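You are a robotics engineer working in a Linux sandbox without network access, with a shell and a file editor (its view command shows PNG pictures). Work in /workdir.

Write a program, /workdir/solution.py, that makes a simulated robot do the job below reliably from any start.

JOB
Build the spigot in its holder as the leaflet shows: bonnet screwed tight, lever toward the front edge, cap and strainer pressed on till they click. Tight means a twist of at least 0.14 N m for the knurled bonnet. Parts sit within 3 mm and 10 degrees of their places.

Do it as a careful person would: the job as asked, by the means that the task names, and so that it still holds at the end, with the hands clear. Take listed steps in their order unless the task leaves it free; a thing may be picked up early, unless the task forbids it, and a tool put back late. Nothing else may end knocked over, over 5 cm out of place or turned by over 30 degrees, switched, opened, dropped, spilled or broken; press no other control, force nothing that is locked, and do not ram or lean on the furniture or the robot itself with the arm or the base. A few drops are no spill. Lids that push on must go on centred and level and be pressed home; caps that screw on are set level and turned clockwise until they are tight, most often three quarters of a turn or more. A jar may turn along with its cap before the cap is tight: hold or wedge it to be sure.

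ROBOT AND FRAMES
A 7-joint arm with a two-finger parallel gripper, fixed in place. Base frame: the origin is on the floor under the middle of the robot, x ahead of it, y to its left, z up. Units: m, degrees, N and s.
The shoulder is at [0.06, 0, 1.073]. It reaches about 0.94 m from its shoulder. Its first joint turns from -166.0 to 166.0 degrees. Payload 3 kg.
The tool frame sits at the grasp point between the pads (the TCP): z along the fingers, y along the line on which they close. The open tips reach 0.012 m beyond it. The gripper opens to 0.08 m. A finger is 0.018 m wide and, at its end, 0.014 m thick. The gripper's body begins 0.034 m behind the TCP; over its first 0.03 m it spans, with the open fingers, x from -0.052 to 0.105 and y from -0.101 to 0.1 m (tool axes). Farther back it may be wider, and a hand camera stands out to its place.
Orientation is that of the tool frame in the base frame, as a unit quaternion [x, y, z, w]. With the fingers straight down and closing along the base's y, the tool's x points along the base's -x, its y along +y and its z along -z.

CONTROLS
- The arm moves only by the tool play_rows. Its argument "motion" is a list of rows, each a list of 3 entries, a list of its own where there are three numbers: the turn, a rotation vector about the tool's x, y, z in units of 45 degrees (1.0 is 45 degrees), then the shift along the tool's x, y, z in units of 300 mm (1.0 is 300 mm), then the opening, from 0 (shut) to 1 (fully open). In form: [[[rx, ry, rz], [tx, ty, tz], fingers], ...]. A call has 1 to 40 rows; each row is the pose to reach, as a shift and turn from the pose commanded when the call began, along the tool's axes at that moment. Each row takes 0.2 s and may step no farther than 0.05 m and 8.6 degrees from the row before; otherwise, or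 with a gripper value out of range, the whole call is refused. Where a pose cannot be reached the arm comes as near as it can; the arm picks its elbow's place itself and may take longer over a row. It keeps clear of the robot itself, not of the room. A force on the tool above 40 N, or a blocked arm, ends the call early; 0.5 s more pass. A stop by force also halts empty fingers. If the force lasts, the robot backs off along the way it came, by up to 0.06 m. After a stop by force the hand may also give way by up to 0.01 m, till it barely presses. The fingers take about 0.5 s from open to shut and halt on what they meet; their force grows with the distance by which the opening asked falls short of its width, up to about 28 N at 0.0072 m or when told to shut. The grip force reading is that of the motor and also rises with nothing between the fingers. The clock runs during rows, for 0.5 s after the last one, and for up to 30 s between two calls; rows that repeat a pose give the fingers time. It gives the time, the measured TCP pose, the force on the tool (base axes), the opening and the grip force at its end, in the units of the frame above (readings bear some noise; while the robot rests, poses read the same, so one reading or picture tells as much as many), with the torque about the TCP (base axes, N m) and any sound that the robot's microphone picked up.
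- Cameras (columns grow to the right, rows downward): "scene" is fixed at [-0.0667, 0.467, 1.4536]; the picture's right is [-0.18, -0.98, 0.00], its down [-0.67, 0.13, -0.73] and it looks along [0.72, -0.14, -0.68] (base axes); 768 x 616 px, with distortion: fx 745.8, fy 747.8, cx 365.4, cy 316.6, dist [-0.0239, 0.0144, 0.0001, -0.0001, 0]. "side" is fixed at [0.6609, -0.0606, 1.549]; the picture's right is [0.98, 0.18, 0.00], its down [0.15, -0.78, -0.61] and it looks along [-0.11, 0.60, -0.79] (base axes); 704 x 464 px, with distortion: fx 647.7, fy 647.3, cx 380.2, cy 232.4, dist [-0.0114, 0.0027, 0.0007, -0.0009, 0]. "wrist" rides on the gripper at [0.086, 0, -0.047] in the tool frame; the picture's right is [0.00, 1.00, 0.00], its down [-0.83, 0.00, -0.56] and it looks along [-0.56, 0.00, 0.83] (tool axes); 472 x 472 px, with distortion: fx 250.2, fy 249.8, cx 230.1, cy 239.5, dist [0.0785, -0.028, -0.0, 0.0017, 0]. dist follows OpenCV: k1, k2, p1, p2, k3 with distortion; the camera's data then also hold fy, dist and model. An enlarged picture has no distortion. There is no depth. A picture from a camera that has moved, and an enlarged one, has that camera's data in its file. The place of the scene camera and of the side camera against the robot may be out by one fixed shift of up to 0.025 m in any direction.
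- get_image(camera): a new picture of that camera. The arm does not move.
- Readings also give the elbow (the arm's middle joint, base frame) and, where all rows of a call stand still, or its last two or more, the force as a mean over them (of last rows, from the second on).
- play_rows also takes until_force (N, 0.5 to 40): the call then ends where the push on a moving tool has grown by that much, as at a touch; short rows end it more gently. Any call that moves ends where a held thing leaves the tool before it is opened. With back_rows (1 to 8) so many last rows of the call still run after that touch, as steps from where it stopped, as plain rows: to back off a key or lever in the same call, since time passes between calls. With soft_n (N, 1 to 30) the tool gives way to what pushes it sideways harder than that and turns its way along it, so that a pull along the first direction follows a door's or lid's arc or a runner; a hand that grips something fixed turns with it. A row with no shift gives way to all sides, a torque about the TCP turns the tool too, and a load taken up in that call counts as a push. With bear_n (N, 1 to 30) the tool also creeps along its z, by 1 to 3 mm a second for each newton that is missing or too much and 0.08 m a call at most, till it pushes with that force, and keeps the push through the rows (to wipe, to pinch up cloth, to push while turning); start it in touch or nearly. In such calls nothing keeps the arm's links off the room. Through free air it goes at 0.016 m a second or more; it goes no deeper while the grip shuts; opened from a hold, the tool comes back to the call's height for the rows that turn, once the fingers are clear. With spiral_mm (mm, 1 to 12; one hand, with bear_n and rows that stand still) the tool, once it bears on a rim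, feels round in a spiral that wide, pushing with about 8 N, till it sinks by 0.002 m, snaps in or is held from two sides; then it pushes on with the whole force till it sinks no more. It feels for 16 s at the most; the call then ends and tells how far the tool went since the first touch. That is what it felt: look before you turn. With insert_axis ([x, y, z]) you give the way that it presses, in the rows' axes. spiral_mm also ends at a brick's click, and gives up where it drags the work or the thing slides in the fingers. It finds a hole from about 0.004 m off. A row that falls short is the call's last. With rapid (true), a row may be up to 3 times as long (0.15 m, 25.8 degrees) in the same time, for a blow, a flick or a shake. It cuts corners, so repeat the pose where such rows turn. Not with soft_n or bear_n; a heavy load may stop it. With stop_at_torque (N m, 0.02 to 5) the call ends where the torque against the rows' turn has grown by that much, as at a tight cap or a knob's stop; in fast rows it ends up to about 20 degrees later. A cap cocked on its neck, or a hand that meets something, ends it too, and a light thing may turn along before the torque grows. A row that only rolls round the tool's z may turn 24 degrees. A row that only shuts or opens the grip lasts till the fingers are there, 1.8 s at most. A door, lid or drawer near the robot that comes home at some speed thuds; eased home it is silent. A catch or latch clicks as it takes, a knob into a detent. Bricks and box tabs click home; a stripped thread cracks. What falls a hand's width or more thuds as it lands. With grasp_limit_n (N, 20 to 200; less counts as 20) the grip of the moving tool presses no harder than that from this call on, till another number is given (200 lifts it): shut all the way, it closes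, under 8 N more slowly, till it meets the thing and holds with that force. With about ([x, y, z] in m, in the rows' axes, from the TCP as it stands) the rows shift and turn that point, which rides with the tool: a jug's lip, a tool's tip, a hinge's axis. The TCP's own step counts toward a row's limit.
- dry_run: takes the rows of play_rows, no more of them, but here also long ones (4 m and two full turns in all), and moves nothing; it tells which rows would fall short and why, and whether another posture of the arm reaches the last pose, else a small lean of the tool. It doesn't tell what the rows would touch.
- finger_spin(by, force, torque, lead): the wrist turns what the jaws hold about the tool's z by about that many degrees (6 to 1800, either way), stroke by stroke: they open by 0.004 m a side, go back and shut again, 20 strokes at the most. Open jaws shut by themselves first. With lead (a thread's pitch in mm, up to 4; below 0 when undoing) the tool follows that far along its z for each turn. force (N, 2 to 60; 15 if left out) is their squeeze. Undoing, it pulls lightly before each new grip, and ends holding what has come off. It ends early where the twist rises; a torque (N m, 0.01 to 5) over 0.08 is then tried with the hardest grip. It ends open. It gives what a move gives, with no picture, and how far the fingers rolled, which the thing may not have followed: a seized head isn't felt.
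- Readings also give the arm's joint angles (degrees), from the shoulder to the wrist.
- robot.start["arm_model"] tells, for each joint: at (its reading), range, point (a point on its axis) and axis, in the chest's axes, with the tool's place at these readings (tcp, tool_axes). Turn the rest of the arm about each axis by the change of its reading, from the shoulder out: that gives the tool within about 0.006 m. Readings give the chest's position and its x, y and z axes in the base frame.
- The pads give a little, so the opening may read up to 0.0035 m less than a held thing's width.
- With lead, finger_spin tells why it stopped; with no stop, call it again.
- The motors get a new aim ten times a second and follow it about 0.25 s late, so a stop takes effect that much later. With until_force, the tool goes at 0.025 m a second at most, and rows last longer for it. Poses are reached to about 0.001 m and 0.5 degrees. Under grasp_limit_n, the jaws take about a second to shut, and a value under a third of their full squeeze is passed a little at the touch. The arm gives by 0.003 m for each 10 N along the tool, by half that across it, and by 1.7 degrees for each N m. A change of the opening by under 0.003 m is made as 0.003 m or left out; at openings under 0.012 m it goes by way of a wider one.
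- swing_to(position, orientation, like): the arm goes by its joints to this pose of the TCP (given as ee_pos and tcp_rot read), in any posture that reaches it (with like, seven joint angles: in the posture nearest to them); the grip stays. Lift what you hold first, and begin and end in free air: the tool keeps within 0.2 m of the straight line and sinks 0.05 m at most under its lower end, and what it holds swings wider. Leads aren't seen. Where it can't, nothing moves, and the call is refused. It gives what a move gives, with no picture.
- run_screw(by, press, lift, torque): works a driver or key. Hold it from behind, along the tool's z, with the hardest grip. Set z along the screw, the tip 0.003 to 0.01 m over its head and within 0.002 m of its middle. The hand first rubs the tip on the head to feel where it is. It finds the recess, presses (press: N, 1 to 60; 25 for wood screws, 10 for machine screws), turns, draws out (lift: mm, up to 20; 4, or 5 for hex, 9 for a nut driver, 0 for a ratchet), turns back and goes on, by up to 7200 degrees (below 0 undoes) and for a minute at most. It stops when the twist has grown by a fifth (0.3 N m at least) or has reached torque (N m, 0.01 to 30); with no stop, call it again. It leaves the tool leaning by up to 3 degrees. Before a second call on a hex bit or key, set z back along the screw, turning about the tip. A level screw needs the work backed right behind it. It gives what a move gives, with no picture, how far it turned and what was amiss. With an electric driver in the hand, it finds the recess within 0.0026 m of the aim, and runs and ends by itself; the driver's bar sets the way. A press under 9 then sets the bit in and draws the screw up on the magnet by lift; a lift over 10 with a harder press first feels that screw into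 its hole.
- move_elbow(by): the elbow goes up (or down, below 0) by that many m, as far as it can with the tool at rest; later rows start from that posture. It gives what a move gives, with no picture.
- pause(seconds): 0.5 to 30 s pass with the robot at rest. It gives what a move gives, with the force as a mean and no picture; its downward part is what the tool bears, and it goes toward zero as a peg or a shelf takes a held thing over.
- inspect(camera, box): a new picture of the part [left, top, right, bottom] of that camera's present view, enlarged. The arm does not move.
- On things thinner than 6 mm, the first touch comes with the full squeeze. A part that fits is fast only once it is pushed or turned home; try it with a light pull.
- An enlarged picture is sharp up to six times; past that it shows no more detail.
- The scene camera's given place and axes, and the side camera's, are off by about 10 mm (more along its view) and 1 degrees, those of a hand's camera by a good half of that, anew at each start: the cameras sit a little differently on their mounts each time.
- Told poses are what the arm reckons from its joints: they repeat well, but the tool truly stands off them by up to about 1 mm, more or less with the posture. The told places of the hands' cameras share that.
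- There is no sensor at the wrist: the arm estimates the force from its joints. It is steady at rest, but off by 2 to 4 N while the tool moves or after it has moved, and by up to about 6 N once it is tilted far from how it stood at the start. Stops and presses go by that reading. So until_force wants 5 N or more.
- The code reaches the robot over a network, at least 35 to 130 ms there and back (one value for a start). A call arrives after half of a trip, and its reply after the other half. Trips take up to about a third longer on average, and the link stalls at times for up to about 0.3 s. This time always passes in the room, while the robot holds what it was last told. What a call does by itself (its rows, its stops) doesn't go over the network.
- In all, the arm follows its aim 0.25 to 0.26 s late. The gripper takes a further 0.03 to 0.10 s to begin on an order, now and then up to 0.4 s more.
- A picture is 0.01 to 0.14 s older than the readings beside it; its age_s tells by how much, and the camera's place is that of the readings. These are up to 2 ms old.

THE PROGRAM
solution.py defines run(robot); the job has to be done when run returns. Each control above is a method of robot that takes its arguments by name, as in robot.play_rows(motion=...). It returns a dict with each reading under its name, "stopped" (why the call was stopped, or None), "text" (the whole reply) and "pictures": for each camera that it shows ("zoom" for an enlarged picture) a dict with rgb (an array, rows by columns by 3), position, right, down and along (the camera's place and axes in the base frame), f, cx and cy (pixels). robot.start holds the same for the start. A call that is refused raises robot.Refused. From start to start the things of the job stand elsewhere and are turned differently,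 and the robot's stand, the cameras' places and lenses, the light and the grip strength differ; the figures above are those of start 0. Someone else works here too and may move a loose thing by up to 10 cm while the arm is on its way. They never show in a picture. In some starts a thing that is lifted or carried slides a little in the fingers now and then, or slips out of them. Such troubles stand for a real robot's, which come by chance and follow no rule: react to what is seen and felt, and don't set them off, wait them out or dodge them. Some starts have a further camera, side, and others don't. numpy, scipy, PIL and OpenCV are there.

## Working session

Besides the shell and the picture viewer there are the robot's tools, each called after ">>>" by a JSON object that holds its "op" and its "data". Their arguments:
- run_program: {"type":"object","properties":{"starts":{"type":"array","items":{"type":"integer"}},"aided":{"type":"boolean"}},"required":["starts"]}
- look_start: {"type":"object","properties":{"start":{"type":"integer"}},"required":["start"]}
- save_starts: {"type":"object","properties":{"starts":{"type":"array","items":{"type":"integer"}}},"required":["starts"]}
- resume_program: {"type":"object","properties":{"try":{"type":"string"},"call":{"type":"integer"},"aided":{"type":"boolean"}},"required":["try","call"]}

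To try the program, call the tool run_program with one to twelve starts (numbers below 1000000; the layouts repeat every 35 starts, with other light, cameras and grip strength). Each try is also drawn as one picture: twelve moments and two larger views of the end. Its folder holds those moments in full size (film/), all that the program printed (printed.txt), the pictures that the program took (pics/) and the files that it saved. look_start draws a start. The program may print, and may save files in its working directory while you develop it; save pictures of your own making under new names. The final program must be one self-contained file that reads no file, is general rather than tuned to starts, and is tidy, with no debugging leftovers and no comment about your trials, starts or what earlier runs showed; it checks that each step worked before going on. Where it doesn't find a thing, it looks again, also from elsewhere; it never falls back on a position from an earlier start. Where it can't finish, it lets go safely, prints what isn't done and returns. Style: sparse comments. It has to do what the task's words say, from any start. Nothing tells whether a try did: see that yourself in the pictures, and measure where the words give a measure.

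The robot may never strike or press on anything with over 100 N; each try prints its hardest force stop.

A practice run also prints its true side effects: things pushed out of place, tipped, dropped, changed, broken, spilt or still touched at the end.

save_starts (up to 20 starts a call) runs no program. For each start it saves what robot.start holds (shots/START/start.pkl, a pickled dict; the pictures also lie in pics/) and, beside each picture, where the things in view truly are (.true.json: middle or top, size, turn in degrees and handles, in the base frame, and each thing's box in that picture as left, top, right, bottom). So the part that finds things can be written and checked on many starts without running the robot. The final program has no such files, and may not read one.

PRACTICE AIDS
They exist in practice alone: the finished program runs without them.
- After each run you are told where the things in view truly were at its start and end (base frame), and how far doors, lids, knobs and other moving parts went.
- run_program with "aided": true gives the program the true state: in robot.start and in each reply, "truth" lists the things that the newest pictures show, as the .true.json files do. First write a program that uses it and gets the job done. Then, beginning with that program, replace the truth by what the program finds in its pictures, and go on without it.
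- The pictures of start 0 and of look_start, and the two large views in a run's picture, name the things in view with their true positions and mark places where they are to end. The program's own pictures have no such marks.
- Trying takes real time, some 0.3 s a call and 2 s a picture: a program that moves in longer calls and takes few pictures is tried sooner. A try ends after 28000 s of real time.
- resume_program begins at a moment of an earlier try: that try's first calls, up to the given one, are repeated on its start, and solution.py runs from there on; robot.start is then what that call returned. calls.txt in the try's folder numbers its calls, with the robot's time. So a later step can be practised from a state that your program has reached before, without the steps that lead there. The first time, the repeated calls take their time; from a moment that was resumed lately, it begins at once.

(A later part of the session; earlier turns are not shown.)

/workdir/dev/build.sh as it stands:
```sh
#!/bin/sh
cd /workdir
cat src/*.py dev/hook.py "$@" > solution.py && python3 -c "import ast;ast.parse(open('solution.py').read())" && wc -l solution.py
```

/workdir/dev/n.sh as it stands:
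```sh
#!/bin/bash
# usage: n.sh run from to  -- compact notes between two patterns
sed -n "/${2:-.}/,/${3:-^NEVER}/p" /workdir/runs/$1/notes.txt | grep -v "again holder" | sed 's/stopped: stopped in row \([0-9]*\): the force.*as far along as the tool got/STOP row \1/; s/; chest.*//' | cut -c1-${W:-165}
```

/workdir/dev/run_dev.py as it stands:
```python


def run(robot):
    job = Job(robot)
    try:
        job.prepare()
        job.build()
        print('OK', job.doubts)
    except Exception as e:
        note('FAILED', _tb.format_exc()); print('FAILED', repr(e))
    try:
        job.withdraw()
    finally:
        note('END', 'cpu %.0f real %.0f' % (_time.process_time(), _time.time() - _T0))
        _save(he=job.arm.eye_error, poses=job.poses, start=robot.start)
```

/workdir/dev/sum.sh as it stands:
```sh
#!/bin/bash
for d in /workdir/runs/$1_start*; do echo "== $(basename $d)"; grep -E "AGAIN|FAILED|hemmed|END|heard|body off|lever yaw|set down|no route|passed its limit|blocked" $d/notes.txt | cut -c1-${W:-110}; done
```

>>> {"op": "resume_program", "data": {"try": "056_start21", "call": 384, "aided": true}}

```text
start 21: the program ran to its end; ended at 860 s after 123 calls; force stops 0; side effects: none; picture: runs/058_start21/film.png
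truly, at the start (base frame, m): spigot body middle [0.326, 0.498, 0.758], turned 124.0 degrees; valve liner middle [0.706, 0.582, 0.755], turned -26.0 degrees; valve core middle [0.518, 0.417, 0.773], turned 151.0 degrees; stem seal middle [0.601, 0.632, 0.755], turned 20.0 degrees; spigot lever middle [0.561, 0.443, 0.746], turned 172.0 degrees; shank gasket middle [0.62, 0.581, 0.762], turned -70.0 degrees; knurled bonnet middle [0.437, 0.594, 0.75], turned -67.0 degrees; stem cap middle [0.613, 0.46, 0.748], turned 26.0 degrees; mesh strainer middle [0.644, 0.529, 0.757], turned -173.0 degrees; gift bottle middle [0.223, 0.465, 0.812], turned -25.0 degrees
truly, at the end (base frame, m): spigot body middle [0.535, 0.554, 0.792], turned 1.0 degrees; valve liner middle [0.535, 0.555, 0.793], turned -89.0 degrees; valve core middle [0.535, 0.555, 0.811], turned 179.0 degrees; stem seal middle [0.535, 0.555, 0.811], turned -77.0 degrees; spigot lever middle [0.535, 0.534, 0.828], turned -1.0 degrees; shank gasket middle [0.565, 0.555, 0.792], turned -89.0 degrees; knurled bonnet middle [0.535, 0.554, 0.812], turned -95.0 degrees; stem cap middle [0.535, 0.555, 0.843], turned 26.0 degrees; mesh strainer middle [0.602, 0.556, 0.792], turned 92.0 degrees; gift bottle middle [0.223, 0.465, 0.812], turned -25.0 degrees; gift bottle middle [0.223, 0.55, 0.812], turned 0.0 degrees; gift bottle middle [0.223, 0.635, 0.812], turned 25.0 degrees; carrying handle middle [0.055, 0.426, 0.761], turned 90.0 degrees; parts rest middle [0.62, 0.579, 0.748], turned 20.0 degrees
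/workdir/runs/056_start21/state_cap.pkl
OK []
```

```bash
cd /workdir && W=170 dev/n.sh 058_start21 "gasket deliver" "END" | grep -v "in hand\|stayed\|lies" | head -70
```

```text
c394 gasket deliver lean 32 roll 33 drop 20.0
c395    heard thud in play_rows
c395    stopped: stopped in row 7: the held thing left the tool; the commanded pose is now the measured one [-1.1, -1.3, 1.0]
c395    stuck stopped in row 7: the held thing left the tool; the commanded pose is now the measured one [436.5 491.9 904.4 | z 0.280 -0.146 -0.949 yaw -33.1] [610.8 555.
c395 AGAIN the gasket has left the fingers
c399 rest [622.7 580.9 739.4 | z 0.000 0.000 1.000 yaw 20.4] 0.85
c400 gasket on rest [-9.5 -0.2 21.8 | z 0.999 -0.032 0.012 yaw -0.5] 0.18 #5
c401 spot [-160.00 -65.00 14.00 | -0.1 0.2 0.1] gasket 0.68 #6
c402 spot [-156.87 -67.15 16.17 | -0.1 0.2 0.1] gasket 0.66 #7
c410       try [378.5 488.8 755.3 | z -0.881 0.474 -0.001 yaw -117.2] [7.9, 7.9, 7.9] [10.0, 10.0, 10.0] 0.12
c410       try [378.5 488.8 755.3 | z -0.880 0.474 -0.001 yaw -117.6] [7.9, 7.9, 8.0] [10.0, 10.0, 10.0] 0.12
c410       try [378.5 488.8 755.3 | z -0.881 0.474 -0.001 yaw -117.5] [7.9, 8.0, 8.0] [10.0, 10.0, 10.0] 0.12
c410       try [378.5 488.8 755.3 | z -0.880 0.474 -0.001 yaw -117.2] [7.9, 7.9, 7.9] [10.0, 10.0, 10.0] 0.12
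c410 examined gasket [-156.96 -67.15 0.24 | -0.1 0.2 0.1] [378.5 488.8 755.3 | z -0.881 0.474 -0.001 yaw -117.5] 0.80 #8
c410 gasket plan lean 20 roll -101 G [-3.1 0.0 1.1 | z 0.940 -0.000 -0.342 yaw -0.0] 31.80
c413 gasket plan lean 21 roll -101 G [-3.1 0.0 1.1 | z 0.940 -0.000 -0.342 yaw -0.0] 31.80
c418    stopped: stopped in row 2: the held thing left the tool; the commanded pose is now the measured one [-0.9, 1.0, 2.1]
c420 gasket deliver lean 23 roll -143 drop 20.0
c425    again body [-1.17 0.14 -0.01 | 0.0 0.0 -0.1] 0.49 #16
c428    shank [0.6, 0.0, 0.3] 0.80 #18
c431 gasket inserted [0.26 0.22 18.91 | -0.3 1.9 -0.1] [1.4, 0.4, 2.4] False
c435    again body [-4.14 0.56 0.01 | -0.0 0.0 -0.9] 0.51 #21
c436 gasket on base [-0.6 -0.0 24.3 | z -0.036 0.002 0.999 yaw -164.4] 0.80 #22
c436 gasket press lean 36 roll 32
c441    again body [0.49 0.14 -0.00 | -0.0 -0.0 -0.0] 0.70 #24
c441    dragging [0.0, -0.8, 1.4]
c443    push -28.0 lag 0.3 [1.2, 0.9, -1.1] [25.8, 0.7, 0.2] False
c444    push -25.8 lag -0.1 [1.5, 1.0, -2.0] [22.9, 0.7, -0.5] False
c445    push -22.9 lag -0.1 [1.2, 1.1, -1.6] [20.4, 0.7, 0.9] False
c446    push -20.4 lag 0.0 [2.0, 0.6, -2.0] [18.0, 0.7, 0.7] False
c447    push -18.0 lag 1.1 [3.9, 1.5, -2.0] [16.6, 0.2, 0.2] False
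c448    push -16.6 lag 1.6 [5.0, 1.4, -1.6] [14.6, 0.2, -0.3] False
c449    push -14.6 lag 2.7 [7.0, 1.9, -1.3] [13.2, 0.2, -0.1] False
c450    push -13.2 lag 1.9 [5.4, 0.8, 0.4] [9.9, 1.0, -0.2] False
c451    push -10.0 lag 1.9 [6.5, 2.0, -0.8] [7.4, 0.1, -0.2] False
c452    push -7.4 lag 2.6 [7.1, 2.1, -2.4] [5.6, -0.3, -1.0] False
c453    push -5.6 lag 3.5 [7.9, 1.9, -2.3] [4.0, 0.0, -0.7] False
c454    push -4.0 lag 4.4 [9.3, 1.9, -3.0] [2.4, 0.4, -0.6] False
c455    push -2.4 lag 3.9 [6.7, 0.9, -0.8] [-0.6, 0.6, 0.3] False
c456    push 0.6 lag 6.5 [11.4, 1.6, -1.2] [-0.5, -0.5, 1.2] False
c460    again body [-0.30 -0.08 -0.01 | -0.0 0.0 -0.8] 0.67 #26
c461 gasket on base [-0.3 -0.3 -0.0 | z -0.004 -0.004 1.000 yaw -164.4] 0.69 #27
c461 gasket felt -0.48 seen -0.05
c461    truth [('body', [0.533, 0.555, 0.792], 0.0, 0), ('gasket', [0.563, 0.556, 0.792], -90.0, 90)]
c461 DONE gasket
c461 strainer plan lean 3 roll -158 G [-8.3 0.0 13.0 | z 1.000 -0.000 -0.000 yaw -0.0] 23.00
c466 strainer plan lean 3 roll -158 G [-8.3 0.0 13.0 | z 1.000 -0.000 -0.000 yaw -0.0] 23.00
c473 strainer deliver lean 5 roll -135 drop 0.0
c477    again body [-0.49 0.11 0.00 | 0.0 0.0 -0.3] 0.53 #34
c480    shank [0.1, 0.4, 0.5] 0.72 #36
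c482    heard snap in play_rows
c483 strainer inserted [-0.06 -0.01 0.35 | 0.1 -0.2 -0.2] [4.2, 0.2, 0.8] True
c488    again body [0.98 -0.39 -0.00 | 0.0 -0.0 1.4] 0.61 #39
c489 strainer on base [-0.27 0.10 0.03 | -0.3 0.3 4.8] 0.66 #40
c489    truth [('body', [0.534, 0.555, 0.792], 2.0, 0), ('strainer', [0.6, 0.557, 0.792], 92.0, 90)]
c489 DONE strainer
c491    again body [0.21 -0.02 -0.00 | 0.0 -0.0 0.2] 0.66 #42
c491 body off [-1.71 0.02 0.11 | 0.1 0.2 1.7]
c491 strainer plan lean 5 roll 44 G [-6.2 0.0 13.0 | z 1.000 0.000 0.000 yaw 0.0] 23.00
c495 strainer plan lean 5 roll 44 G [-8.3 0.0 13.0 | z 1.000 0.000 0.000 yaw 0.0] 23.00
c505    again body [0.24 -0.69 -0.01 | -0.0 -0.0 1.2] 0.62 #46
c505 body off [0.24 -0.69 -0.01 | -0.0 -0.0 1.2]
```

```bash
cd /workdir && dev/build.sh dev/run_dev.py
```

```text
2215 solution.py
```

>>> {"op": "run_program", "data": {"starts": [14,20,23,25,26,27,28,29,30,31,32,33], "aided": true}}

```text
start 14: the program ran to its end; ended at 683 s after 444 calls; force stops 0; side effects: none; picture: runs/059_start14/film.png
truly, at the start (base frame, m): spigot body middle [0.048, 0.653, 0.758], turned 12.0 degrees; valve liner middle [0.16, 0.639, 0.755], turned -30.0 degrees; valve core middle [0.067, 0.561, 0.773], turned -139.0 degrees; stem seal middle [0.359, 0.805, 0.755], turned 11.0 degrees; spigot lever middle [0.287, 0.555, 0.746], turned 88.0 degrees; shank gasket middle [0.37, 0.751, 0.762], turned -79.0 degrees; knurled bonnet middle [0.097, 0.728, 0.75], turned -42.0 degrees; stem cap middle [0.404, 0.585, 0.748], turned -18.0 degrees; mesh strainer middle [0.385, 0.696, 0.757], turned 178.0 degrees; gift bottle middle [-0.077, 0.615, 0.812], turned -25.0 degrees; carrying handle middle [-0.245, 0.576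, 0.761], turned 90.0 degrees; handle rest middle [-0.245, 0.575, 0.749], turned 0.0 degrees
truly, at the end (base frame, m): spigot body middle [0.233, 0.705, 0.792], turned 0.0 degrees; valve liner middle [0.233, 0.705, 0.793], turned 0.0 degrees; valve core middle [0.233, 0.705, 0.811], turned -180.0 degrees; stem seal middle [0.234, 0.704, 0.811], turned -98.0 degrees; spigot lever middle [0.233, 0.684, 0.828], turned 0.0 degrees; shank gasket middle [0.263, 0.705, 0.793], turned 90.0 degrees; knurled bonnet middle [0.233, 0.705, 0.812], turned -47.0 degrees; stem cap middle [0.233, 0.705, 0.843], turned 7.0 degrees; mesh strainer middle [0.3, 0.705, 0.792], turned -90.0 degrees; gift bottle middle [-0.077, 0.615, 0.812], turned -25.0 degrees; gift bottle middle [-0.077, 0.7, 0.812], turned 0.0 degrees; parts rest middle [0.37, 0.75, 0.748], turned 11.0 degrees
OK []

start 20: the program ran to its end; ended at 171 s after 78 calls; force stops 0; side effects: none; picture: runs/059_start20/film.png
truly, at the start (base frame, m): spigot body middle [0.224, 0.603, 0.758], turned -131.0 degrees; valve liner middle [0.241, 0.402, 0.755], turned 94.0 degrees; valve core middle [0.387, 0.386, 0.773], turned 166.0 degrees; stem seal middle [0.58, 0.696, 0.755], turned -9.0 degrees; spigot lever middle [0.562, 0.51, 0.746], turned -94.0 degrees; shank gasket middle [0.571, 0.642, 0.762], turned -99.0 degrees; knurled bonnet middle [0.416, 0.675, 0.75], turned -31.0 degrees; stem cap middle [0.593, 0.422, 0.748], turned -11.0 degrees; mesh strainer middle [0.566, 0.585, 0.757], turned 157.0 degrees; gift bottle middle [0.123, 0.465, 0.812], turned -25.0 degrees; carrying handle middle [-0.045, 0.426, 0.761], turned 90.0 degrees; handle rest middle [-0.045, 0.425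, 0.749], turned 0.0 degrees; gift bottle middle [0.123, 0.55, 0.812], turned 0.0 degrees; carrier base middle [-0.045, 0.545, 0.746], turned 0.0 degrees; gift bottle middle [0.123, 0.635, 0.812], turned 25.0 degrees; handle knob middle [-0.105, 0.65, 0.75], turned 0.0 degrees
truly, at the end (base frame, m): 
FAILED Unfinished("the body can't be reached")

start 23: the program ran to its end; ended at 689 s after 448 calls; force stops 0; side effects: none; picture: runs/059_start23/film.png
truly, at the start (base frame, m): spigot body middle [0.342, 0.43, 0.758], turned -87.0 degrees; valve liner middle [0.591, 0.465, 0.755], turned 16.0 degrees; valve core middle [0.307, 0.516, 0.773], turned -52.0 degrees; stem seal middle [0.511, 0.656, 0.755], turned -21.0 degrees; spigot lever middle [0.452, 0.459, 0.746], turned 77.0 degrees; shank gasket middle [0.491, 0.604, 0.762], turned -111.0 degrees; knurled bonnet middle [0.246, 0.578, 0.75], turned 84.0 degrees; stem cap middle [0.419, 0.394, 0.748], turned -16.0 degrees; mesh strainer middle [0.475, 0.55, 0.757], turned 146.0 degrees; gift bottle middle [0.073, 0.465, 0.812], turned -25.0 degrees; carrying handle middle [-0.095, 0.426, 0.761], turned 90.0 degrees; gift bottle middle [0.073, 0.55, 0.812], turned 0.0 degrees; handle rest middle [-0.095, 0.425, 0.749], turned 0.0 degrees; carrier base middle [-0.095, 0.545, 0.746], turned 0.0 degrees; gift bottle middle [0.073, 0.635, 0.812], turned 25.0 degrees; handle knob middle [-0.155, 0.65, 0.75], turned 0.0 degrees
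truly, at the end (base frame, m): spigot body middle [0.386, 0.555, 0.792], turned 0.0 degrees; valve liner middle [0.386, 0.555, 0.793], turned 0.0 degrees; valve core middle [0.386, 0.555, 0.811], turned -180.0 degrees; stem seal middle [0.386, 0.556, 0.811], turned -108.0 degrees; spigot lever middle [0.386, 0.534, 0.828], turned 0.0 degrees; shank gasket middle [0.416, 0.555, 0.792], turned -90.0 degrees; knurled bonnet middle [0.386, 0.555, 0.812], turned 74.0 degrees; stem cap middle [0.386, 0.555, 0.843], turned -11.0 degrees; mesh strainer middle [0.453, 0.555, 0.792], turned -91.0 degrees; gift bottle middle [0.073, 0.465, 0.812], turned -25.0 degrees; gift bottle middle [0.073, 0.55, 0.812], turned 0.0 degrees; parts rest middle [0.491, 0.603, 0.748], turned -21.0 degrees; gift bottle middle [0.073, 0.635, 0.812], turned 25.0 degrees
OK []

start 25: the program ran to its end; ended at 686 s after 470 calls; force stops 0; side effects: none; picture: runs/059_start25/film.png
truly, at the start (base frame, m): spigot body middle [0.225, 0.475, 0.758], turned 119.0 degrees; valve liner middle [0.373, 0.415, 0.755], turned -114.0 degrees; valve core middle [0.324, 0.458, 0.773], turned -101.0 degrees; stem seal middle [0.546, 0.725, 0.755], turned 18.0 degrees; spigot lever middle [0.486, 0.462, 0.746], turned 78.0 degrees; shank gasket middle [0.563, 0.672, 0.762], turned -72.0 degrees; knurled bonnet middle [0.308, 0.659, 0.75], turned 35.0 degrees; stem cap middle [0.592, 0.483, 0.748], turned -6.0 degrees; mesh strainer middle [0.584, 0.619, 0.757], turned -176.0 degrees; gift bottle middle [0.123, 0.515, 0.812], turned -25.0 degrees; gift bottle middle [0.123, 0.6, 0.812], turned 0.0 degrees; gift bottle middle [0.123, 0.685, 0.812], turned 25.0 degrees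; carrying handle middle [-0.045, 0.476, 0.761], turned 90.0 degrees; handle rest middle [-0.045, 0.475, 0.749], turned 0.0 degrees; carrier base middle [-0.045, 0.595, 0.746], turned 0.0 degrees
truly, at the end (base frame, m): spigot body middle [0.433, 0.605, 0.792], turned 0.0 degrees; valve liner middle [0.433, 0.605, 0.793], turned -90.0 degrees; valve core middle [0.433, 0.605, 0.811], turned -176.0 degrees; stem seal middle [0.433, 0.605, 0.811], turned 102.0 degrees; spigot lever middle [0.435, 0.584, 0.828], turned 4.0 degrees; shank gasket middle [0.463, 0.605, 0.791], turned 90.0 degrees; knurled bonnet middle [0.433, 0.605, 0.812], turned 25.0 degrees; stem cap middle [0.433, 0.605, 0.843], turned 21.0 degrees; mesh strainer middle [0.5, 0.605, 0.792], turned 90.0 degrees; gift bottle middle [0.123, 0.515, 0.812], turned -25.0 degrees; gift bottle middle [0.123, 0.6, 0.812], turned 0.0 degrees; gift bottle middle [0.123, 0.685, 0.812], turned 25.0 degrees
OK []

start 26: the program ran to its end; ended at 613 s after 401 calls; force stops 0; side effects: none; picture: runs/059_start26/film.png
truly, at the start (base frame, m): spigot body middle [0.591, 0.468, 0.758], turned -171.0 degrees; valve liner middle [0.315, 0.413, 0.755], turned -72.0 degrees; valve core middle [0.731, 0.363, 0.773], turned 142.0 degrees; stem seal middle [0.657, 0.316, 0.755], turned -56.0 degrees; spigot lever middle [0.467, 0.298, 0.746], turned -3.0 degrees; shank gasket middle [0.611, 0.286, 0.762], turned -146.0 degrees; knurled bonnet middle [0.488, 0.568, 0.75], turned -68.0 degrees; stem cap middle [0.557, 0.176, 0.748], turned -31.0 degrees; mesh strainer middle [0.566, 0.251, 0.757], turned 110.0 degrees; parts rest middle [0.61, 0.286, 0.748], turned -56.0 degrees
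truly, at the end (base frame, m): spigot body middle [0.522, 0.404, 0.792], turned -45.0 degrees; valve liner middle [0.522, 0.405, 0.793], turned -135.0 degrees; valve core middle [0.522, 0.405, 0.811], turned 136.0 degrees; stem seal middle [0.522, 0.405, 0.811], turned -95.0 degrees; spigot lever middle [0.508, 0.389, 0.828], turned -44.0 degrees; shank gasket middle [0.543, 0.383, 0.792], turned -135.0 degrees; knurled bonnet middle [0.522, 0.405, 0.812], turned -78.0 degrees; stem cap middle [0.522, 0.405, 0.843], turned -10.0 degrees; mesh strainer middle [0.569, 0.357, 0.792], turned 45.0 degrees; parts rest middle [0.61, 0.286, 0.748], turned -56.0 degrees; gift bottle middle [0.239, 0.56, 0.812], turned -70.0 degrees; gift bottle middle [0.299, 0.62, 0.812], turned -45.0 degrees; gift bottle middle [0.359, 0.68, 0.812], turned -20.0 degrees
OK []

start 27: the program ran to its end; ended at 690 s after 492 calls; force stops 1, the hardest at 40 N; side effects: none; picture: runs/059_start27/film.png
truly, at the start (base frame, m): spigot body middle [0.671, 0.307, 0.758], turned -68.0 degrees; valve liner middle [0.419, 0.094, 0.755], turned 109.0 degrees; valve core middle [0.369, 0.334, 0.773], turned -107.0 degrees; stem seal middle [0.663, 0.169, 0.755], turned -35.0 degrees; spigot lever middle [0.541, 0.167, 0.746], turned 32.0 degrees; shank gasket middle [0.632, 0.124, 0.762], turned -125.0 degrees; knurled bonnet middle [0.455, 0.328, 0.75], turned 60.0 degrees; stem cap middle [0.516, 0.067, 0.748], turned -61.0 degrees; mesh strainer middle [0.602, 0.075, 0.757], turned 131.0 degrees; parts rest middle [0.631, 0.123, 0.748], turned -35.0 degrees; berry infuser middle [0.785, -0.127, 0.763], turned -45.0 degrees
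truly, at the end (base frame, m): spigot body middle [0.522, 0.263, 0.792], turned -45.0 degrees; valve liner middle [0.522, 0.263, 0.793], turned 135.0 degrees; valve core middle [0.522, 0.263, 0.811], turned -43.0 degrees; stem seal middle [0.522, 0.263, 0.811], turned -50.0 degrees; spigot lever middle [0.507, 0.247, 0.829], turned -43.0 degrees; shank gasket middle [0.543, 0.242, 0.792], turned -135.0 degrees; knurled bonnet middle [0.522, 0.263, 0.812], turned 88.0 degrees; stem cap middle [0.522, 0.263, 0.843], turned -20.0 degrees; mesh strainer middle [0.569, 0.216, 0.792], turned -135.0 degrees; parts rest middle [0.631, 0.123, 0.748], turned -35.0 degrees; gift bottle middle [0.299, 0.479, 0.812], turned -45.0 degrees; gift bottle middle [0.239, 0.419, 0.812], turned -70.0 degrees; gift bottle middle [0.359, 0.539, 0.812], turned -20.0 degrees; spigot leaflet middle [0.721, 0.538, 0.873], turned -48.0 degrees
OK []

start 28: the program ran to its end; ended at 700 s after 443 calls; force stops 0; side effects: none; picture: runs/059_start28/film.png
truly, at the start (base frame, m): spigot body middle [0.331, 0.473, 0.758], turned -119.0 degrees; valve liner middle [0.476, 0.64, 0.755], turned -100.0 degrees; valve core middle [0.309, 0.367, 0.773], turned -86.0 degrees; stem seal middle [0.644, 0.612, 0.755], turned -5.0 degrees; spigot lever middle [0.579, 0.396, 0.746], turned 147.0 degrees; shank gasket middle [0.64, 0.557, 0.762], turned -95.0 degrees; knurled bonnet middle [0.435, 0.524, 0.75], turned 36.0 degrees; stem cap middle [0.644, 0.281, 0.748], turned 171.0 degrees; mesh strainer middle [0.639, 0.5, 0.757], turned 162.0 degrees; gift bottle middle [0.173, 0.365, 0.812], turned -25.0 degrees; gift bottle middle [0.173, 0.45, 0.812], turned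 0.0 degrees
truly, at the end (base frame, m): spigot body middle [0.485, 0.455, 0.792], turned -1.0 degrees; valve liner middle [0.485, 0.455, 0.793], turned -91.0 degrees; valve core middle [0.485, 0.455, 0.811], turned -177.0 degrees; stem seal middle [0.484, 0.455, 0.811], turned -39.0 degrees; spigot lever middle [0.485, 0.434, 0.829], turned 3.0 degrees; shank gasket middle [0.514, 0.455, 0.792], turned -91.0 degrees; knurled bonnet middle [0.484, 0.455, 0.812], turned 0.0 degrees; stem cap middle [0.485, 0.455, 0.843], turned -174.0 degrees; mesh strainer middle [0.551, 0.455, 0.792], turned 91.0 degrees; gift bottle middle [0.173, 0.365, 0.812], turned -25.0 degrees; gift bottle middle [0.173, 0.45, 0.812], turned 0.0 degrees; gift bottle middle [0.173, 0.535, 0.812], turned 25.0 degrees; parts rest middle [0.639, 0.556, 0.748], turned -5.0 degrees
OK []

start 29: the program ran to its end; ended at 662 s after 429 calls; force stops 0; side effects: none; picture: runs/059_start29/film.png
truly, at the start (base frame, m): spigot body middle [0.248, 0.427, 0.758], turned -84.0 degrees; valve liner middle [0.404, 0.643, 0.755], turned 153.0 degrees; valve core middle [0.332, 0.613, 0.773], turned -148.0 degrees; stem seal middle [0.543, 0.657, 0.755], turned 2.0 degrees; spigot lever middle [0.397, 0.443, 0.746], turned -151.0 degrees; shank gasket middle [0.544, 0.602, 0.762], turned -88.0 degrees; knurled bonnet middle [0.274, 0.522, 0.75], turned -62.0 degrees; stem cap middle [0.504, 0.417, 0.748], turned -49.0 degrees; mesh strainer middle [0.55, 0.545, 0.757], turned 168.0 degrees
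truly, at the end (base frame, m): spigot body middle [0.434, 0.555, 0.792], turned 0.0 degrees; valve liner middle [0.434, 0.555, 0.793], turned -179.0 degrees; valve core middle [0.434, 0.555, 0.811], turned -1.0 degrees; stem seal middle [0.434, 0.555, 0.811], turned 91.0 degrees; spigot lever middle [0.433, 0.534, 0.828], turned -4.0 degrees; shank gasket middle [0.464, 0.555, 0.791], turned -90.0 degrees; knurled bonnet middle [0.434, 0.555, 0.812], turned -72.0 degrees; stem cap middle [0.434, 0.555, 0.843], turned -55.0 degrees; mesh strainer middle [0.501, 0.555, 0.792], turned -90.0 degrees; gift bottle middle [0.123, 0.465, 0.812], turned -25.0 degrees; gift bottle middle [0.123, 0.55, 0.812], turned 0.0 degrees; gift bottle middle [0.123, 0.635, 0.812], turned 25.0 degrees; parts rest middle [0.544, 0.601, 0.748], turned 2.0 degrees
OK []

start 30: the program ran to its end; ended at 735 s after 501 calls; force stops 0; side effects: none; picture: runs/059_start30/film.png
truly, at the start (base frame, m): spigot body middle [0.431, 0.364, 0.758], turned 165.0 degrees; valve liner middle [0.698, 0.271, 0.755], turned 91.0 degrees; valve core middle [0.59, 0.564, 0.773], turned 87.0 degrees; stem seal middle [0.699, 0.503, 0.755], turned -10.0 degrees; spigot lever middle [0.579, 0.329, 0.746], turned -128.0 degrees; shank gasket middle [0.689, 0.449, 0.762], turned -100.0 degrees; knurled bonnet middle [0.43, 0.47, 0.75], turned -30.0 degrees; stem cap middle [0.652, 0.308, 0.748], turned -171.0 degrees; mesh strainer middle [0.685, 0.392, 0.757], turned 157.0 degrees; gift bottle middle [0.223, 0.365, 0.812], turned -25.0 degrees; gift bottle middle [0.223, 0.45, 0.812], turned 0.0 degrees; gift bottle middle [0.223, 0.535, 0.812], turned 25.0 degrees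; carrying handle middle [0.055, 0.326, 0.761], turned 90.0 degrees
truly, at the end (base frame, m): spigot body middle [0.533, 0.454, 0.792], turned 0.0 degrees; valve liner middle [0.533, 0.455, 0.793], turned 179.0 degrees; valve core middle [0.533, 0.455, 0.811], turned 180.0 degrees; spigot lever middle [0.533, 0.434, 0.829], turned 0.0 degrees; shank gasket middle [0.563, 0.454, 0.792], turned -90.0 degrees; knurled bonnet middle [0.533, 0.454, 0.812], turned -81.0 degrees; stem cap middle [0.533, 0.455, 0.843], turned -176.0 degrees; mesh strainer middle [0.6, 0.454, 0.792], turned -90.0 degrees; gift bottle middle [0.223, 0.365, 0.812], turned -25.0 degrees; gift bottle middle [0.223, 0.45, 0.812], turned 0.0 degrees; gift bottle middle [0.223, 0.535, 0.812], turned 25.0 degrees; parts rest middle [0.689, 0.448, 0.748], turned -10.0 degrees
OK []

start 31: the program ran to its end; ended at 706 s after 392 calls; force stops 0; side effects: none; picture: runs/059_start31/film.png
truly, at the start (base frame, m): spigot body middle [0.215, 0.61, 0.758], turned 107.0 degrees; valve liner middle [0.331, 0.501, 0.755], turned 132.0 degrees; valve core middle [0.37, 0.424, 0.773], turned -69.0 degrees; stem seal middle [0.509, 0.721, 0.755], turned 0.0 degrees; spigot lever middle [0.44, 0.444, 0.746], turned -167.0 degrees; shank gasket middle [0.509, 0.666, 0.762], turned -90.0 degrees; knurled bonnet middle [0.425, 0.71, 0.75], turned -56.0 degrees; stem cap middle [0.485, 0.431, 0.748], turned -6.0 degrees; mesh strainer middle [0.514, 0.609, 0.757], turned 167.0 degrees
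truly, at the end (base frame, m): spigot body middle [0.433, 0.605, 0.792], turned 0.0 degrees; valve liner middle [0.433, 0.605, 0.793], turned 180.0 degrees; valve core middle [0.433, 0.605, 0.811], turned 1.0 degrees; stem seal middle [0.433, 0.605, 0.811], turned -140.0 degrees; spigot lever middle [0.433, 0.584, 0.829], turned 1.0 degrees; shank gasket middle [0.463, 0.605, 0.792], turned -90.0 degrees; knurled bonnet middle [0.433, 0.605, 0.812], turned 163.0 degrees; stem cap middle [0.433, 0.605, 0.843], turned 6.0 degrees; mesh strainer middle [0.5, 0.605, 0.792], turned 90.0 degrees; gift bottle middle [0.123, 0.515, 0.812], turned -25.0 degrees; gift bottle middle [0.123, 0.6, 0.812], turned 0.0 degrees; gift bottle middle [0.123, 0.685, 0.812], turned 25.0 degrees; parts rest middle [0.509, 0.665, 0.748], turned 0.0 degrees
OK []

start 32: the program ran to its end; ended at 778 s after 461 calls; force stops 0; side effects: none; picture: runs/059_start32/film.png
truly, at the start (base frame, m): spigot body middle [0.371, 0.58, 0.758], turned 73.0 degrees; valve liner middle [0.68, 0.428, 0.755], turned 153.0 degrees; valve core middle [0.253, 0.536, 0.773], turned -176.0 degrees; stem seal middle [0.633, 0.659, 0.755], turned 2.0 degrees; spigot lever middle [0.565, 0.552, 0.746], turned 12.0 degrees; shank gasket middle [0.636, 0.604, 0.762], turned -88.0 degrees; knurled bonnet middle [0.474, 0.723, 0.75], turned 164.0 degrees; stem cap middle [0.5, 0.456, 0.748], turned -17.0 degrees; mesh strainer middle [0.643, 0.547, 0.757], turned 169.0 degrees
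truly, at the end (base frame, m): spigot body middle [0.483, 0.605, 0.792], turned 0.0 degrees; valve liner middle [0.483, 0.605, 0.793], turned -180.0 degrees; valve core middle [0.483, 0.606, 0.811], turned 179.0 degrees; stem seal middle [0.483, 0.606, 0.811], turned -11.0 degrees; spigot lever middle [0.483, 0.584, 0.829], turned -1.0 degrees; shank gasket middle [0.513, 0.606, 0.792], turned 90.0 degrees; knurled bonnet middle [0.483, 0.605, 0.812], turned 39.0 degrees; stem cap middle [0.483, 0.606, 0.843], turned -11.0 degrees; mesh strainer middle [0.55, 0.605, 0.792], turned 90.0 degrees; gift bottle middle [0.173, 0.515, 0.812], turned -25.0 degrees; gift bottle middle [0.173, 0.6, 0.812], turned 0.0 degrees; gift bottle middle [0.173, 0.685, 0.812], turned 25.0 degrees; carrying handle middle [0.005, 0.476, 0.761], turned 90.0 degrees
OK []

start 33: the program ran to its end; ended at 665 s after 431 calls; force stops 0; side effects: none; picture: runs/059_start33/film.png
truly, at the start (base frame, m): spigot body middle [0.171, 0.697, 0.758], turned -116.0 degrees; valve liner middle [0.503, 0.545, 0.755], turned 129.0 degrees; valve core middle [0.209, 0.503, 0.773], turned -46.0 degrees; stem seal middle [0.487, 0.723, 0.755], turned 19.0 degrees; spigot lever middle [0.392, 0.465, 0.746], turned 53.0 degrees; shank gasket middle [0.506, 0.671, 0.762], turned -71.0 degrees; knurled bonnet middle [0.28, 0.602, 0.75], turned -153.0 degrees; stem cap middle [0.545, 0.492, 0.748], turned -5.0 degrees; mesh strainer middle [0.529, 0.619, 0.757], turned -174.0 degrees
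truly, at the end (base frame, m): spigot body middle [0.384, 0.605, 0.792], turned 0.0 degrees; valve liner middle [0.383, 0.606, 0.793], turned 90.0 degrees; valve core middle [0.383, 0.606, 0.811], turned -1.0 degrees; stem seal middle [0.383, 0.606, 0.811], turned -39.0 degrees; spigot lever middle [0.383, 0.585, 0.829], turned -1.0 degrees; shank gasket middle [0.413, 0.605, 0.792], turned -90.0 degrees; knurled bonnet middle [0.383, 0.605, 0.812], turned 173.0 degrees; stem cap middle [0.383, 0.606, 0.843], turned 5.0 degrees; mesh strainer middle [0.45, 0.605, 0.792], turned 98.0 degrees; gift bottle middle [0.073, 0.515, 0.812], turned -25.0 degrees; gift bottle middle [0.073, 0.6, 0.812], turned 0.0 degrees; gift bottle middle [0.073, 0.685, 0.812], turned 25.0 degrees; parts rest middle [0.506, 0.67, 0.748], turned 19.0 degrees
OK []
```

```bash
cd /workdir; dev/sum.sh 059 | grep -v "lever yaw\|snap"; W=220 dev/n.sh 059_start20 "holder" "END" | head -70
```

```text
== 059_start14
c438 body off [-1.22 -0.18 0.22 | 0.2 -0.2 -1.1]
c442 END cpu 198 real 1204
== 059_start20
c36 hemmed in seal
c49 seal set down at [-120.0 -85.0 4.8 | z -0.145 0.056 0.988 yaw 159.4] settles [-120.0 -85.0 2.4 | z 0.001 -
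c66 AGAIN the body has left the fingers
c77 FAILED Traceback (most recent call last):
c78 END cpu 148 real 543
== 059_start23
c426 body off [-1.88 0.58 0.12 | -0.0 0.1 0.3]
c446 body off [0.32 0.36 0.01 | -0.0 0.0 -0.2]
c448 END cpu 186 real 1163
== 059_start25
c38 hemmed in seal
c50 seal set down at [-140.0 -45.0 5.0 | z -0.117 -0.103 0.988 yaw 40.6] settles [-140.0 -45.0 2.4 | z 0.000 0
c58 hemmed in strainer
c69 strainer set down at [-37.6 -111.2 11.5 | z -0.174 -0.985 0.000 yaw -100.0] settles [-37.6 -111.2 11.5 | z
c468 body off [-1.04 0.42 0.35 | 0.5 0.1 -1.5]
c470 END cpu 172 real 1153
== 059_start26
c397 body off [-1.79 -0.26 0.12 | -0.3 0.1 1.8]
c401 END cpu 154 real 994
== 059_start27
c140    stopped: stopped in row 2: the force on the tool passed its limit at 40 N (the readings are from after
c219 AGAIN the bonnet is not where it was
c401 gasket set down at [-160.0 -25.0 15.6 | z 0.812 0.584 0.001 yaw 108.8] settles [-160.0 -25.0 15.6 | z 0.8
c404 gasket set down at [-160.0 -25.0 15.6 | z 0.812 0.584 0.001 yaw 109.7] settles [-160.0 -25.0 15.6 | z 0.8
c406 gasket set down at [-160.0 -25.0 15.6 | z 0.812 0.583 0.001 yaw 108.8] settles [-160.0 -25.0 15.6 | z 0.8
c411 AGAIN the gasket would not go in
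c488 body off [-1.57 -0.29 0.10 | -0.1 -0.0 1.1]
c492 END cpu 176 real 1154
== 059_start28
c224 AGAIN the bonnet is not where it was
c427 body off [-1.81 0.14 0.12 | 0.2 0.0 -0.5]
c441 body off [-0.69 0.30 -0.00 | -0.0 -0.0 -0.6]
c443 END cpu 192 real 1189
== 059_start29
c292 AGAIN the cap is not where it was
c415 body off [-1.82 -0.12 -0.08 | -0.3 -0.0 0.5]
c427 body off [-0.52 -0.20 0.00 | -0.0 -0.0 -1.0]
c429 END cpu 155 real 1083
== 059_start30
c412 gasket set down at [-120.0 -145.0 15.9 | z 0.982 -0.188 -0.002 yaw 161.1] settles [-120.0 -145.0 15.9 | z
c419 AGAIN the gasket would not go in
c499 body off [-1.05 -0.27 0.25 | 0.3 -0.1 0.3]
c501 END cpu 158 real 1192
== 059_start31
c390 body off [-0.96 -0.32 0.50 | -0.4 0.3 0.9]
c392 END cpu 225 real 1232
== 059_start32
c38 hemmed in strainer
c48 strainer set down at [-162.3 -131.2 11.6 | z 0.165 -0.986 -0.000 yaw 157.2] settles [-162.3 -131.2 11.6 | 
c371 AGAIN the gasket has left the fingers
c457 body off [-2.47 0.42 0.01 | -0.2 0.4 1.3]
c461 END cpu 217 real 1279
== 059_start33
c427 body off [-1.54 0.84 0.19 | 0.3 0.2 -1.4]
c431 END cpu 170 real 1116
c5 holder [432.82 562.98 750.00 | 0.2 -0.3 0.6] 0.83
c7 calibration 1 2 [4.29 3.10 9.88 | -0.1 0.2 -0.1] [433.32 557.25 739.61 | -0.0 -0.0 0.7] 0.22
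c7 bench [-3.2, -1.4, 46.0]
c9 calibration 2 2 [3.71 3.10 9.80 | -0.1 0.5 -0.2] [433.44 555.65 739.41 | 0.0 0.0 0.6] 0.56
c12 calibration 3 2 [3.92 3.25 9.88 | -0.2 0.6 0.1] [433.43 555.04 739.20 | -0.0 -0.1 0.3] 0.86
c15 calibration 4 2 [3.90 3.25 9.90 | -0.2 0.6 0.1] [433.41 555.08 739.19 | -0.0 -0.1 0.4] 0.81
c20 rest [568.7 640.5 739.1 | z 0.000 0.000 1.000 yaw 170.9] 0.82
c21 seal on rest [0.01 56.18 14.72 | -1.1 -0.2 -0.0] 0.85 #9
c22 gasket on rest [-0.0 -0.0 21.8 | z 1.000 0.005 0.002 yaw 0.2] 0.61 #10
c23 strainer on rest [-15.4 -56.2 18.0 | z 0.999 0.000 -0.048 yaw 180.0] 0.75 #11
c24 spot [155.00 -130.00 14.00 | 0.0 0.1 -0.4] cap 0.90 #12
c25 spot [145.00 -45.00 14.00 | 0.0 0.1 -0.4] lever 0.82 #13
c26 spot [-5.00 105.00 14.00 | 0.0 0.1 -0.4] bonnet 0.78 #14
c27 spot [-45.00 -160.00 14.00 | 0.0 0.1 -0.4] core 0.76 #15
c28 spot [-220.00 45.00 14.00 | 0.0 0.1 -0.4] body 0.74 #16
c29 spot [-30.00 -75.00 14.00 | 0.0 0.1 -0.4] None 0 #17
c30 spot [35.00 -210.00 14.00 | 0.0 0.1 -0.4] None 0 #18
c31 spot [25.00 -240.00 14.00 | 0.0 0.1 -0.4] None 0 #19
c32 spot [-65.00 -215.00 14.00 | 0.0 0.1 -0.4] None 0 #20
c36 spot [-195.00 -140.00 14.00 | 0.0 0.1 -0.4] liner 0.80 #22
c36 DONE survey
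c36 hemmed in seal
c36 seal plan lean 28 roll 3 G [-0.8 -1.4 9.9 | z 0.242 0.420 -0.875 yaw -120.0] 25.70
c40    stayed 0.50 [1.1, 1.1, 0.6] moved 0.69 [1.1, 1.1, 0.9]
c40 seal lies [578.73 696.84 754.70 | -0.8 -0.1 -8.8] 0.70 change [1.06 1.04 0.92 | 0.3 0.0 0.2] #23
c41    stayed 0.78 [1.3, 1.4, 0.3] moved 0.79 [1.3, 1.4, 0.3]
c41 rest lies [570.14 641.71 739.36 | 0.0 -0.1 -9.1] 0.79 change [1.27 1.43 0.29 | 0.0 -0.1 -0.0] #24
c42    stayed 0.31 [-0.6, 0.3, -0.3] moved 0.79 [-0.4, 1.5, 0.8]
c42 gasket lies [569.6 641.8 761.3 | z 0.985 -0.173 0.005 yaw -15.7] 0.80 change [-0.44 1.50 0.75 | 1.2 -0.2 -0.0] #25
c42 seal plan lean 29 roll 2 G [-0.8 -1.4 9.9 | z 0.242 0.420 -0.875 yaw -120.0] 25.70
c45    stayed 0.82 [-0.2, -0.1, 0.3] moved 0.82 [-0.1, -0.1, 0.3]
c45 seal lies [578.55 696.73 754.97 | -0.2 0.1 -8.8] 0.82 change [-0.16 -0.14 0.27 | -0.2 0.1 -0.0] #26
c49 in hand [3.5 -0.3 9.5 | z -0.477 -0.008 -0.879 yaw -179.8] 0.76 change [0.0, 0.1, 0.0] [-0.3, -0.8, 0.4] open 24.60 23.40 #27
c49 seal set down at [-120.0 -85.0 4.8 | z -0.145 0.056 0.988 yaw 159.4] settles [-120.0 -85.0 2.4 | z 0.001 -0.001 1.000 yaw 159.4]
c53 in hand [3.5 -0.3 9.5 | z -0.477 -0.009 -0.879 yaw -179.7] 0.76 change [0.0, 0.0, 0.0] [-0.0, -0.0, 0.0] open 24.60 23.00 #28
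c56 DONE prepare
c56 body plan lean 0 roll -140 G [-0.0 0.0 35.2 | z 0.000 -0.000 -1.000 yaw 165.0] 34.10
c58    stayed 0.29 [0.2, -0.1, -0.2] moved 0.79 [-2.1, -1.2, 0.9]
c58 body lies [222.5 602.9 739.6 | z -0.002 0.001 1.000 yaw -130.3] 0.80 change [-2.13 -1.14 0.94 | -0.1 -0.0 -0.1] #29
c58 body plan lean 0 roll -140 G [-0.0 0.0 35.2 | z 0.000 -0.000 -1.000 yaw 165.0] 34.10
c61    stayed 0.81 [-0.0, -0.3, 0.2] moved 0.81 [-0.0, -0.3, 0.2]
c61 body lies [222.3 603.1 739.8 | z -0.003 -0.000 1.000 yaw -130.3] 0.81 change [-0.03 -0.30 0.25 | 0.1 0.1 -0.0] #30
c65 in hand [0.1 -0.2 34.9 | z -0.003 0.000 -1.000 yaw 164.9] 0.72 change [0.0, -0.3, -0.3] [0.0, 0.2, -0.2] open 32.80 22.90 #31
c65 body deliver lean 0 roll 71 drop 0.0
c66    stopped: stopped in row 5: the held thing left the tool; the commanded pose is now the measured one [-0.5, 0.2, -0.6]
c66    stuck stopped in row 5: the held thing left the tool; the commanded pose is now the measured one [230.9 601.5 831.3 | z 0.002 0.000 -1.000 yaw 26.0] [439.0 576.6 846.2 | z 0.004 -0.001 -1.000 yaw 165.2] [45.9, 37.
c66 AGAIN the body has left the fingers
c69 spot [-175.00 -20.00 14.00 | 0.0 0.1 -0.4] body 0.73 #33
c77       try [260.8 557.6 774.4 | z -0.001 -0.003 -1.000 yaw -82.8] [7.0, 6.8, 5.4] [10.0, 9.9, 10.0] 0.12
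c77       try [260.8 557.6 774.4 | z -0.001 -0.003 -1.000 yaw -82.8] [7.0, 6.8, 5.4] [10.0, 9.9, 10.0] 0.12
c77       try [262.1 557.8 774.4 | z -0.077 -0.011 -0.997 yaw -82.8] [6.8, 5.9, 4.9] [10.0, 9.8, 10.0] -1.01
c77       try [262.1 557.8 774.4 | z -0.077 -0.011 -0.997 yaw -82.8] [6.8, 5.9, 4.9] [10.0, 9.8, 10.0] -1.01
c77 examined body [-171.84 2.97 0.16 | 0.0 0.1 -0.4] [260.8 557.6 774.4 | z -0.001 -0.003 -1.000 yaw -82.8] 0.69 #34
c77 blocker None
c77 FAILED Traceback (most recent call last):
  File "solution.py", line 2207, in run
    job.build()
    ~~~~~~~~~^^
  File "solution.py", line 2127, in build
    self.persist(self.fit, name)
    ~~~~~~~~~~~~^^^^^^^^^^^^^^^^
  File "solution.py", line 2096, in persist
    return step(*arguments)
  File "solution.py", line 2078, in fit
    self.make_room(name)
    ~~~~~~~~~~~~~~^^^^^^
  File "solution.py", line 2110, in make_room
    raise Unfinished(f"the {name} can't be reached")
<run_path>.Unfinished: the body can't be reached
```

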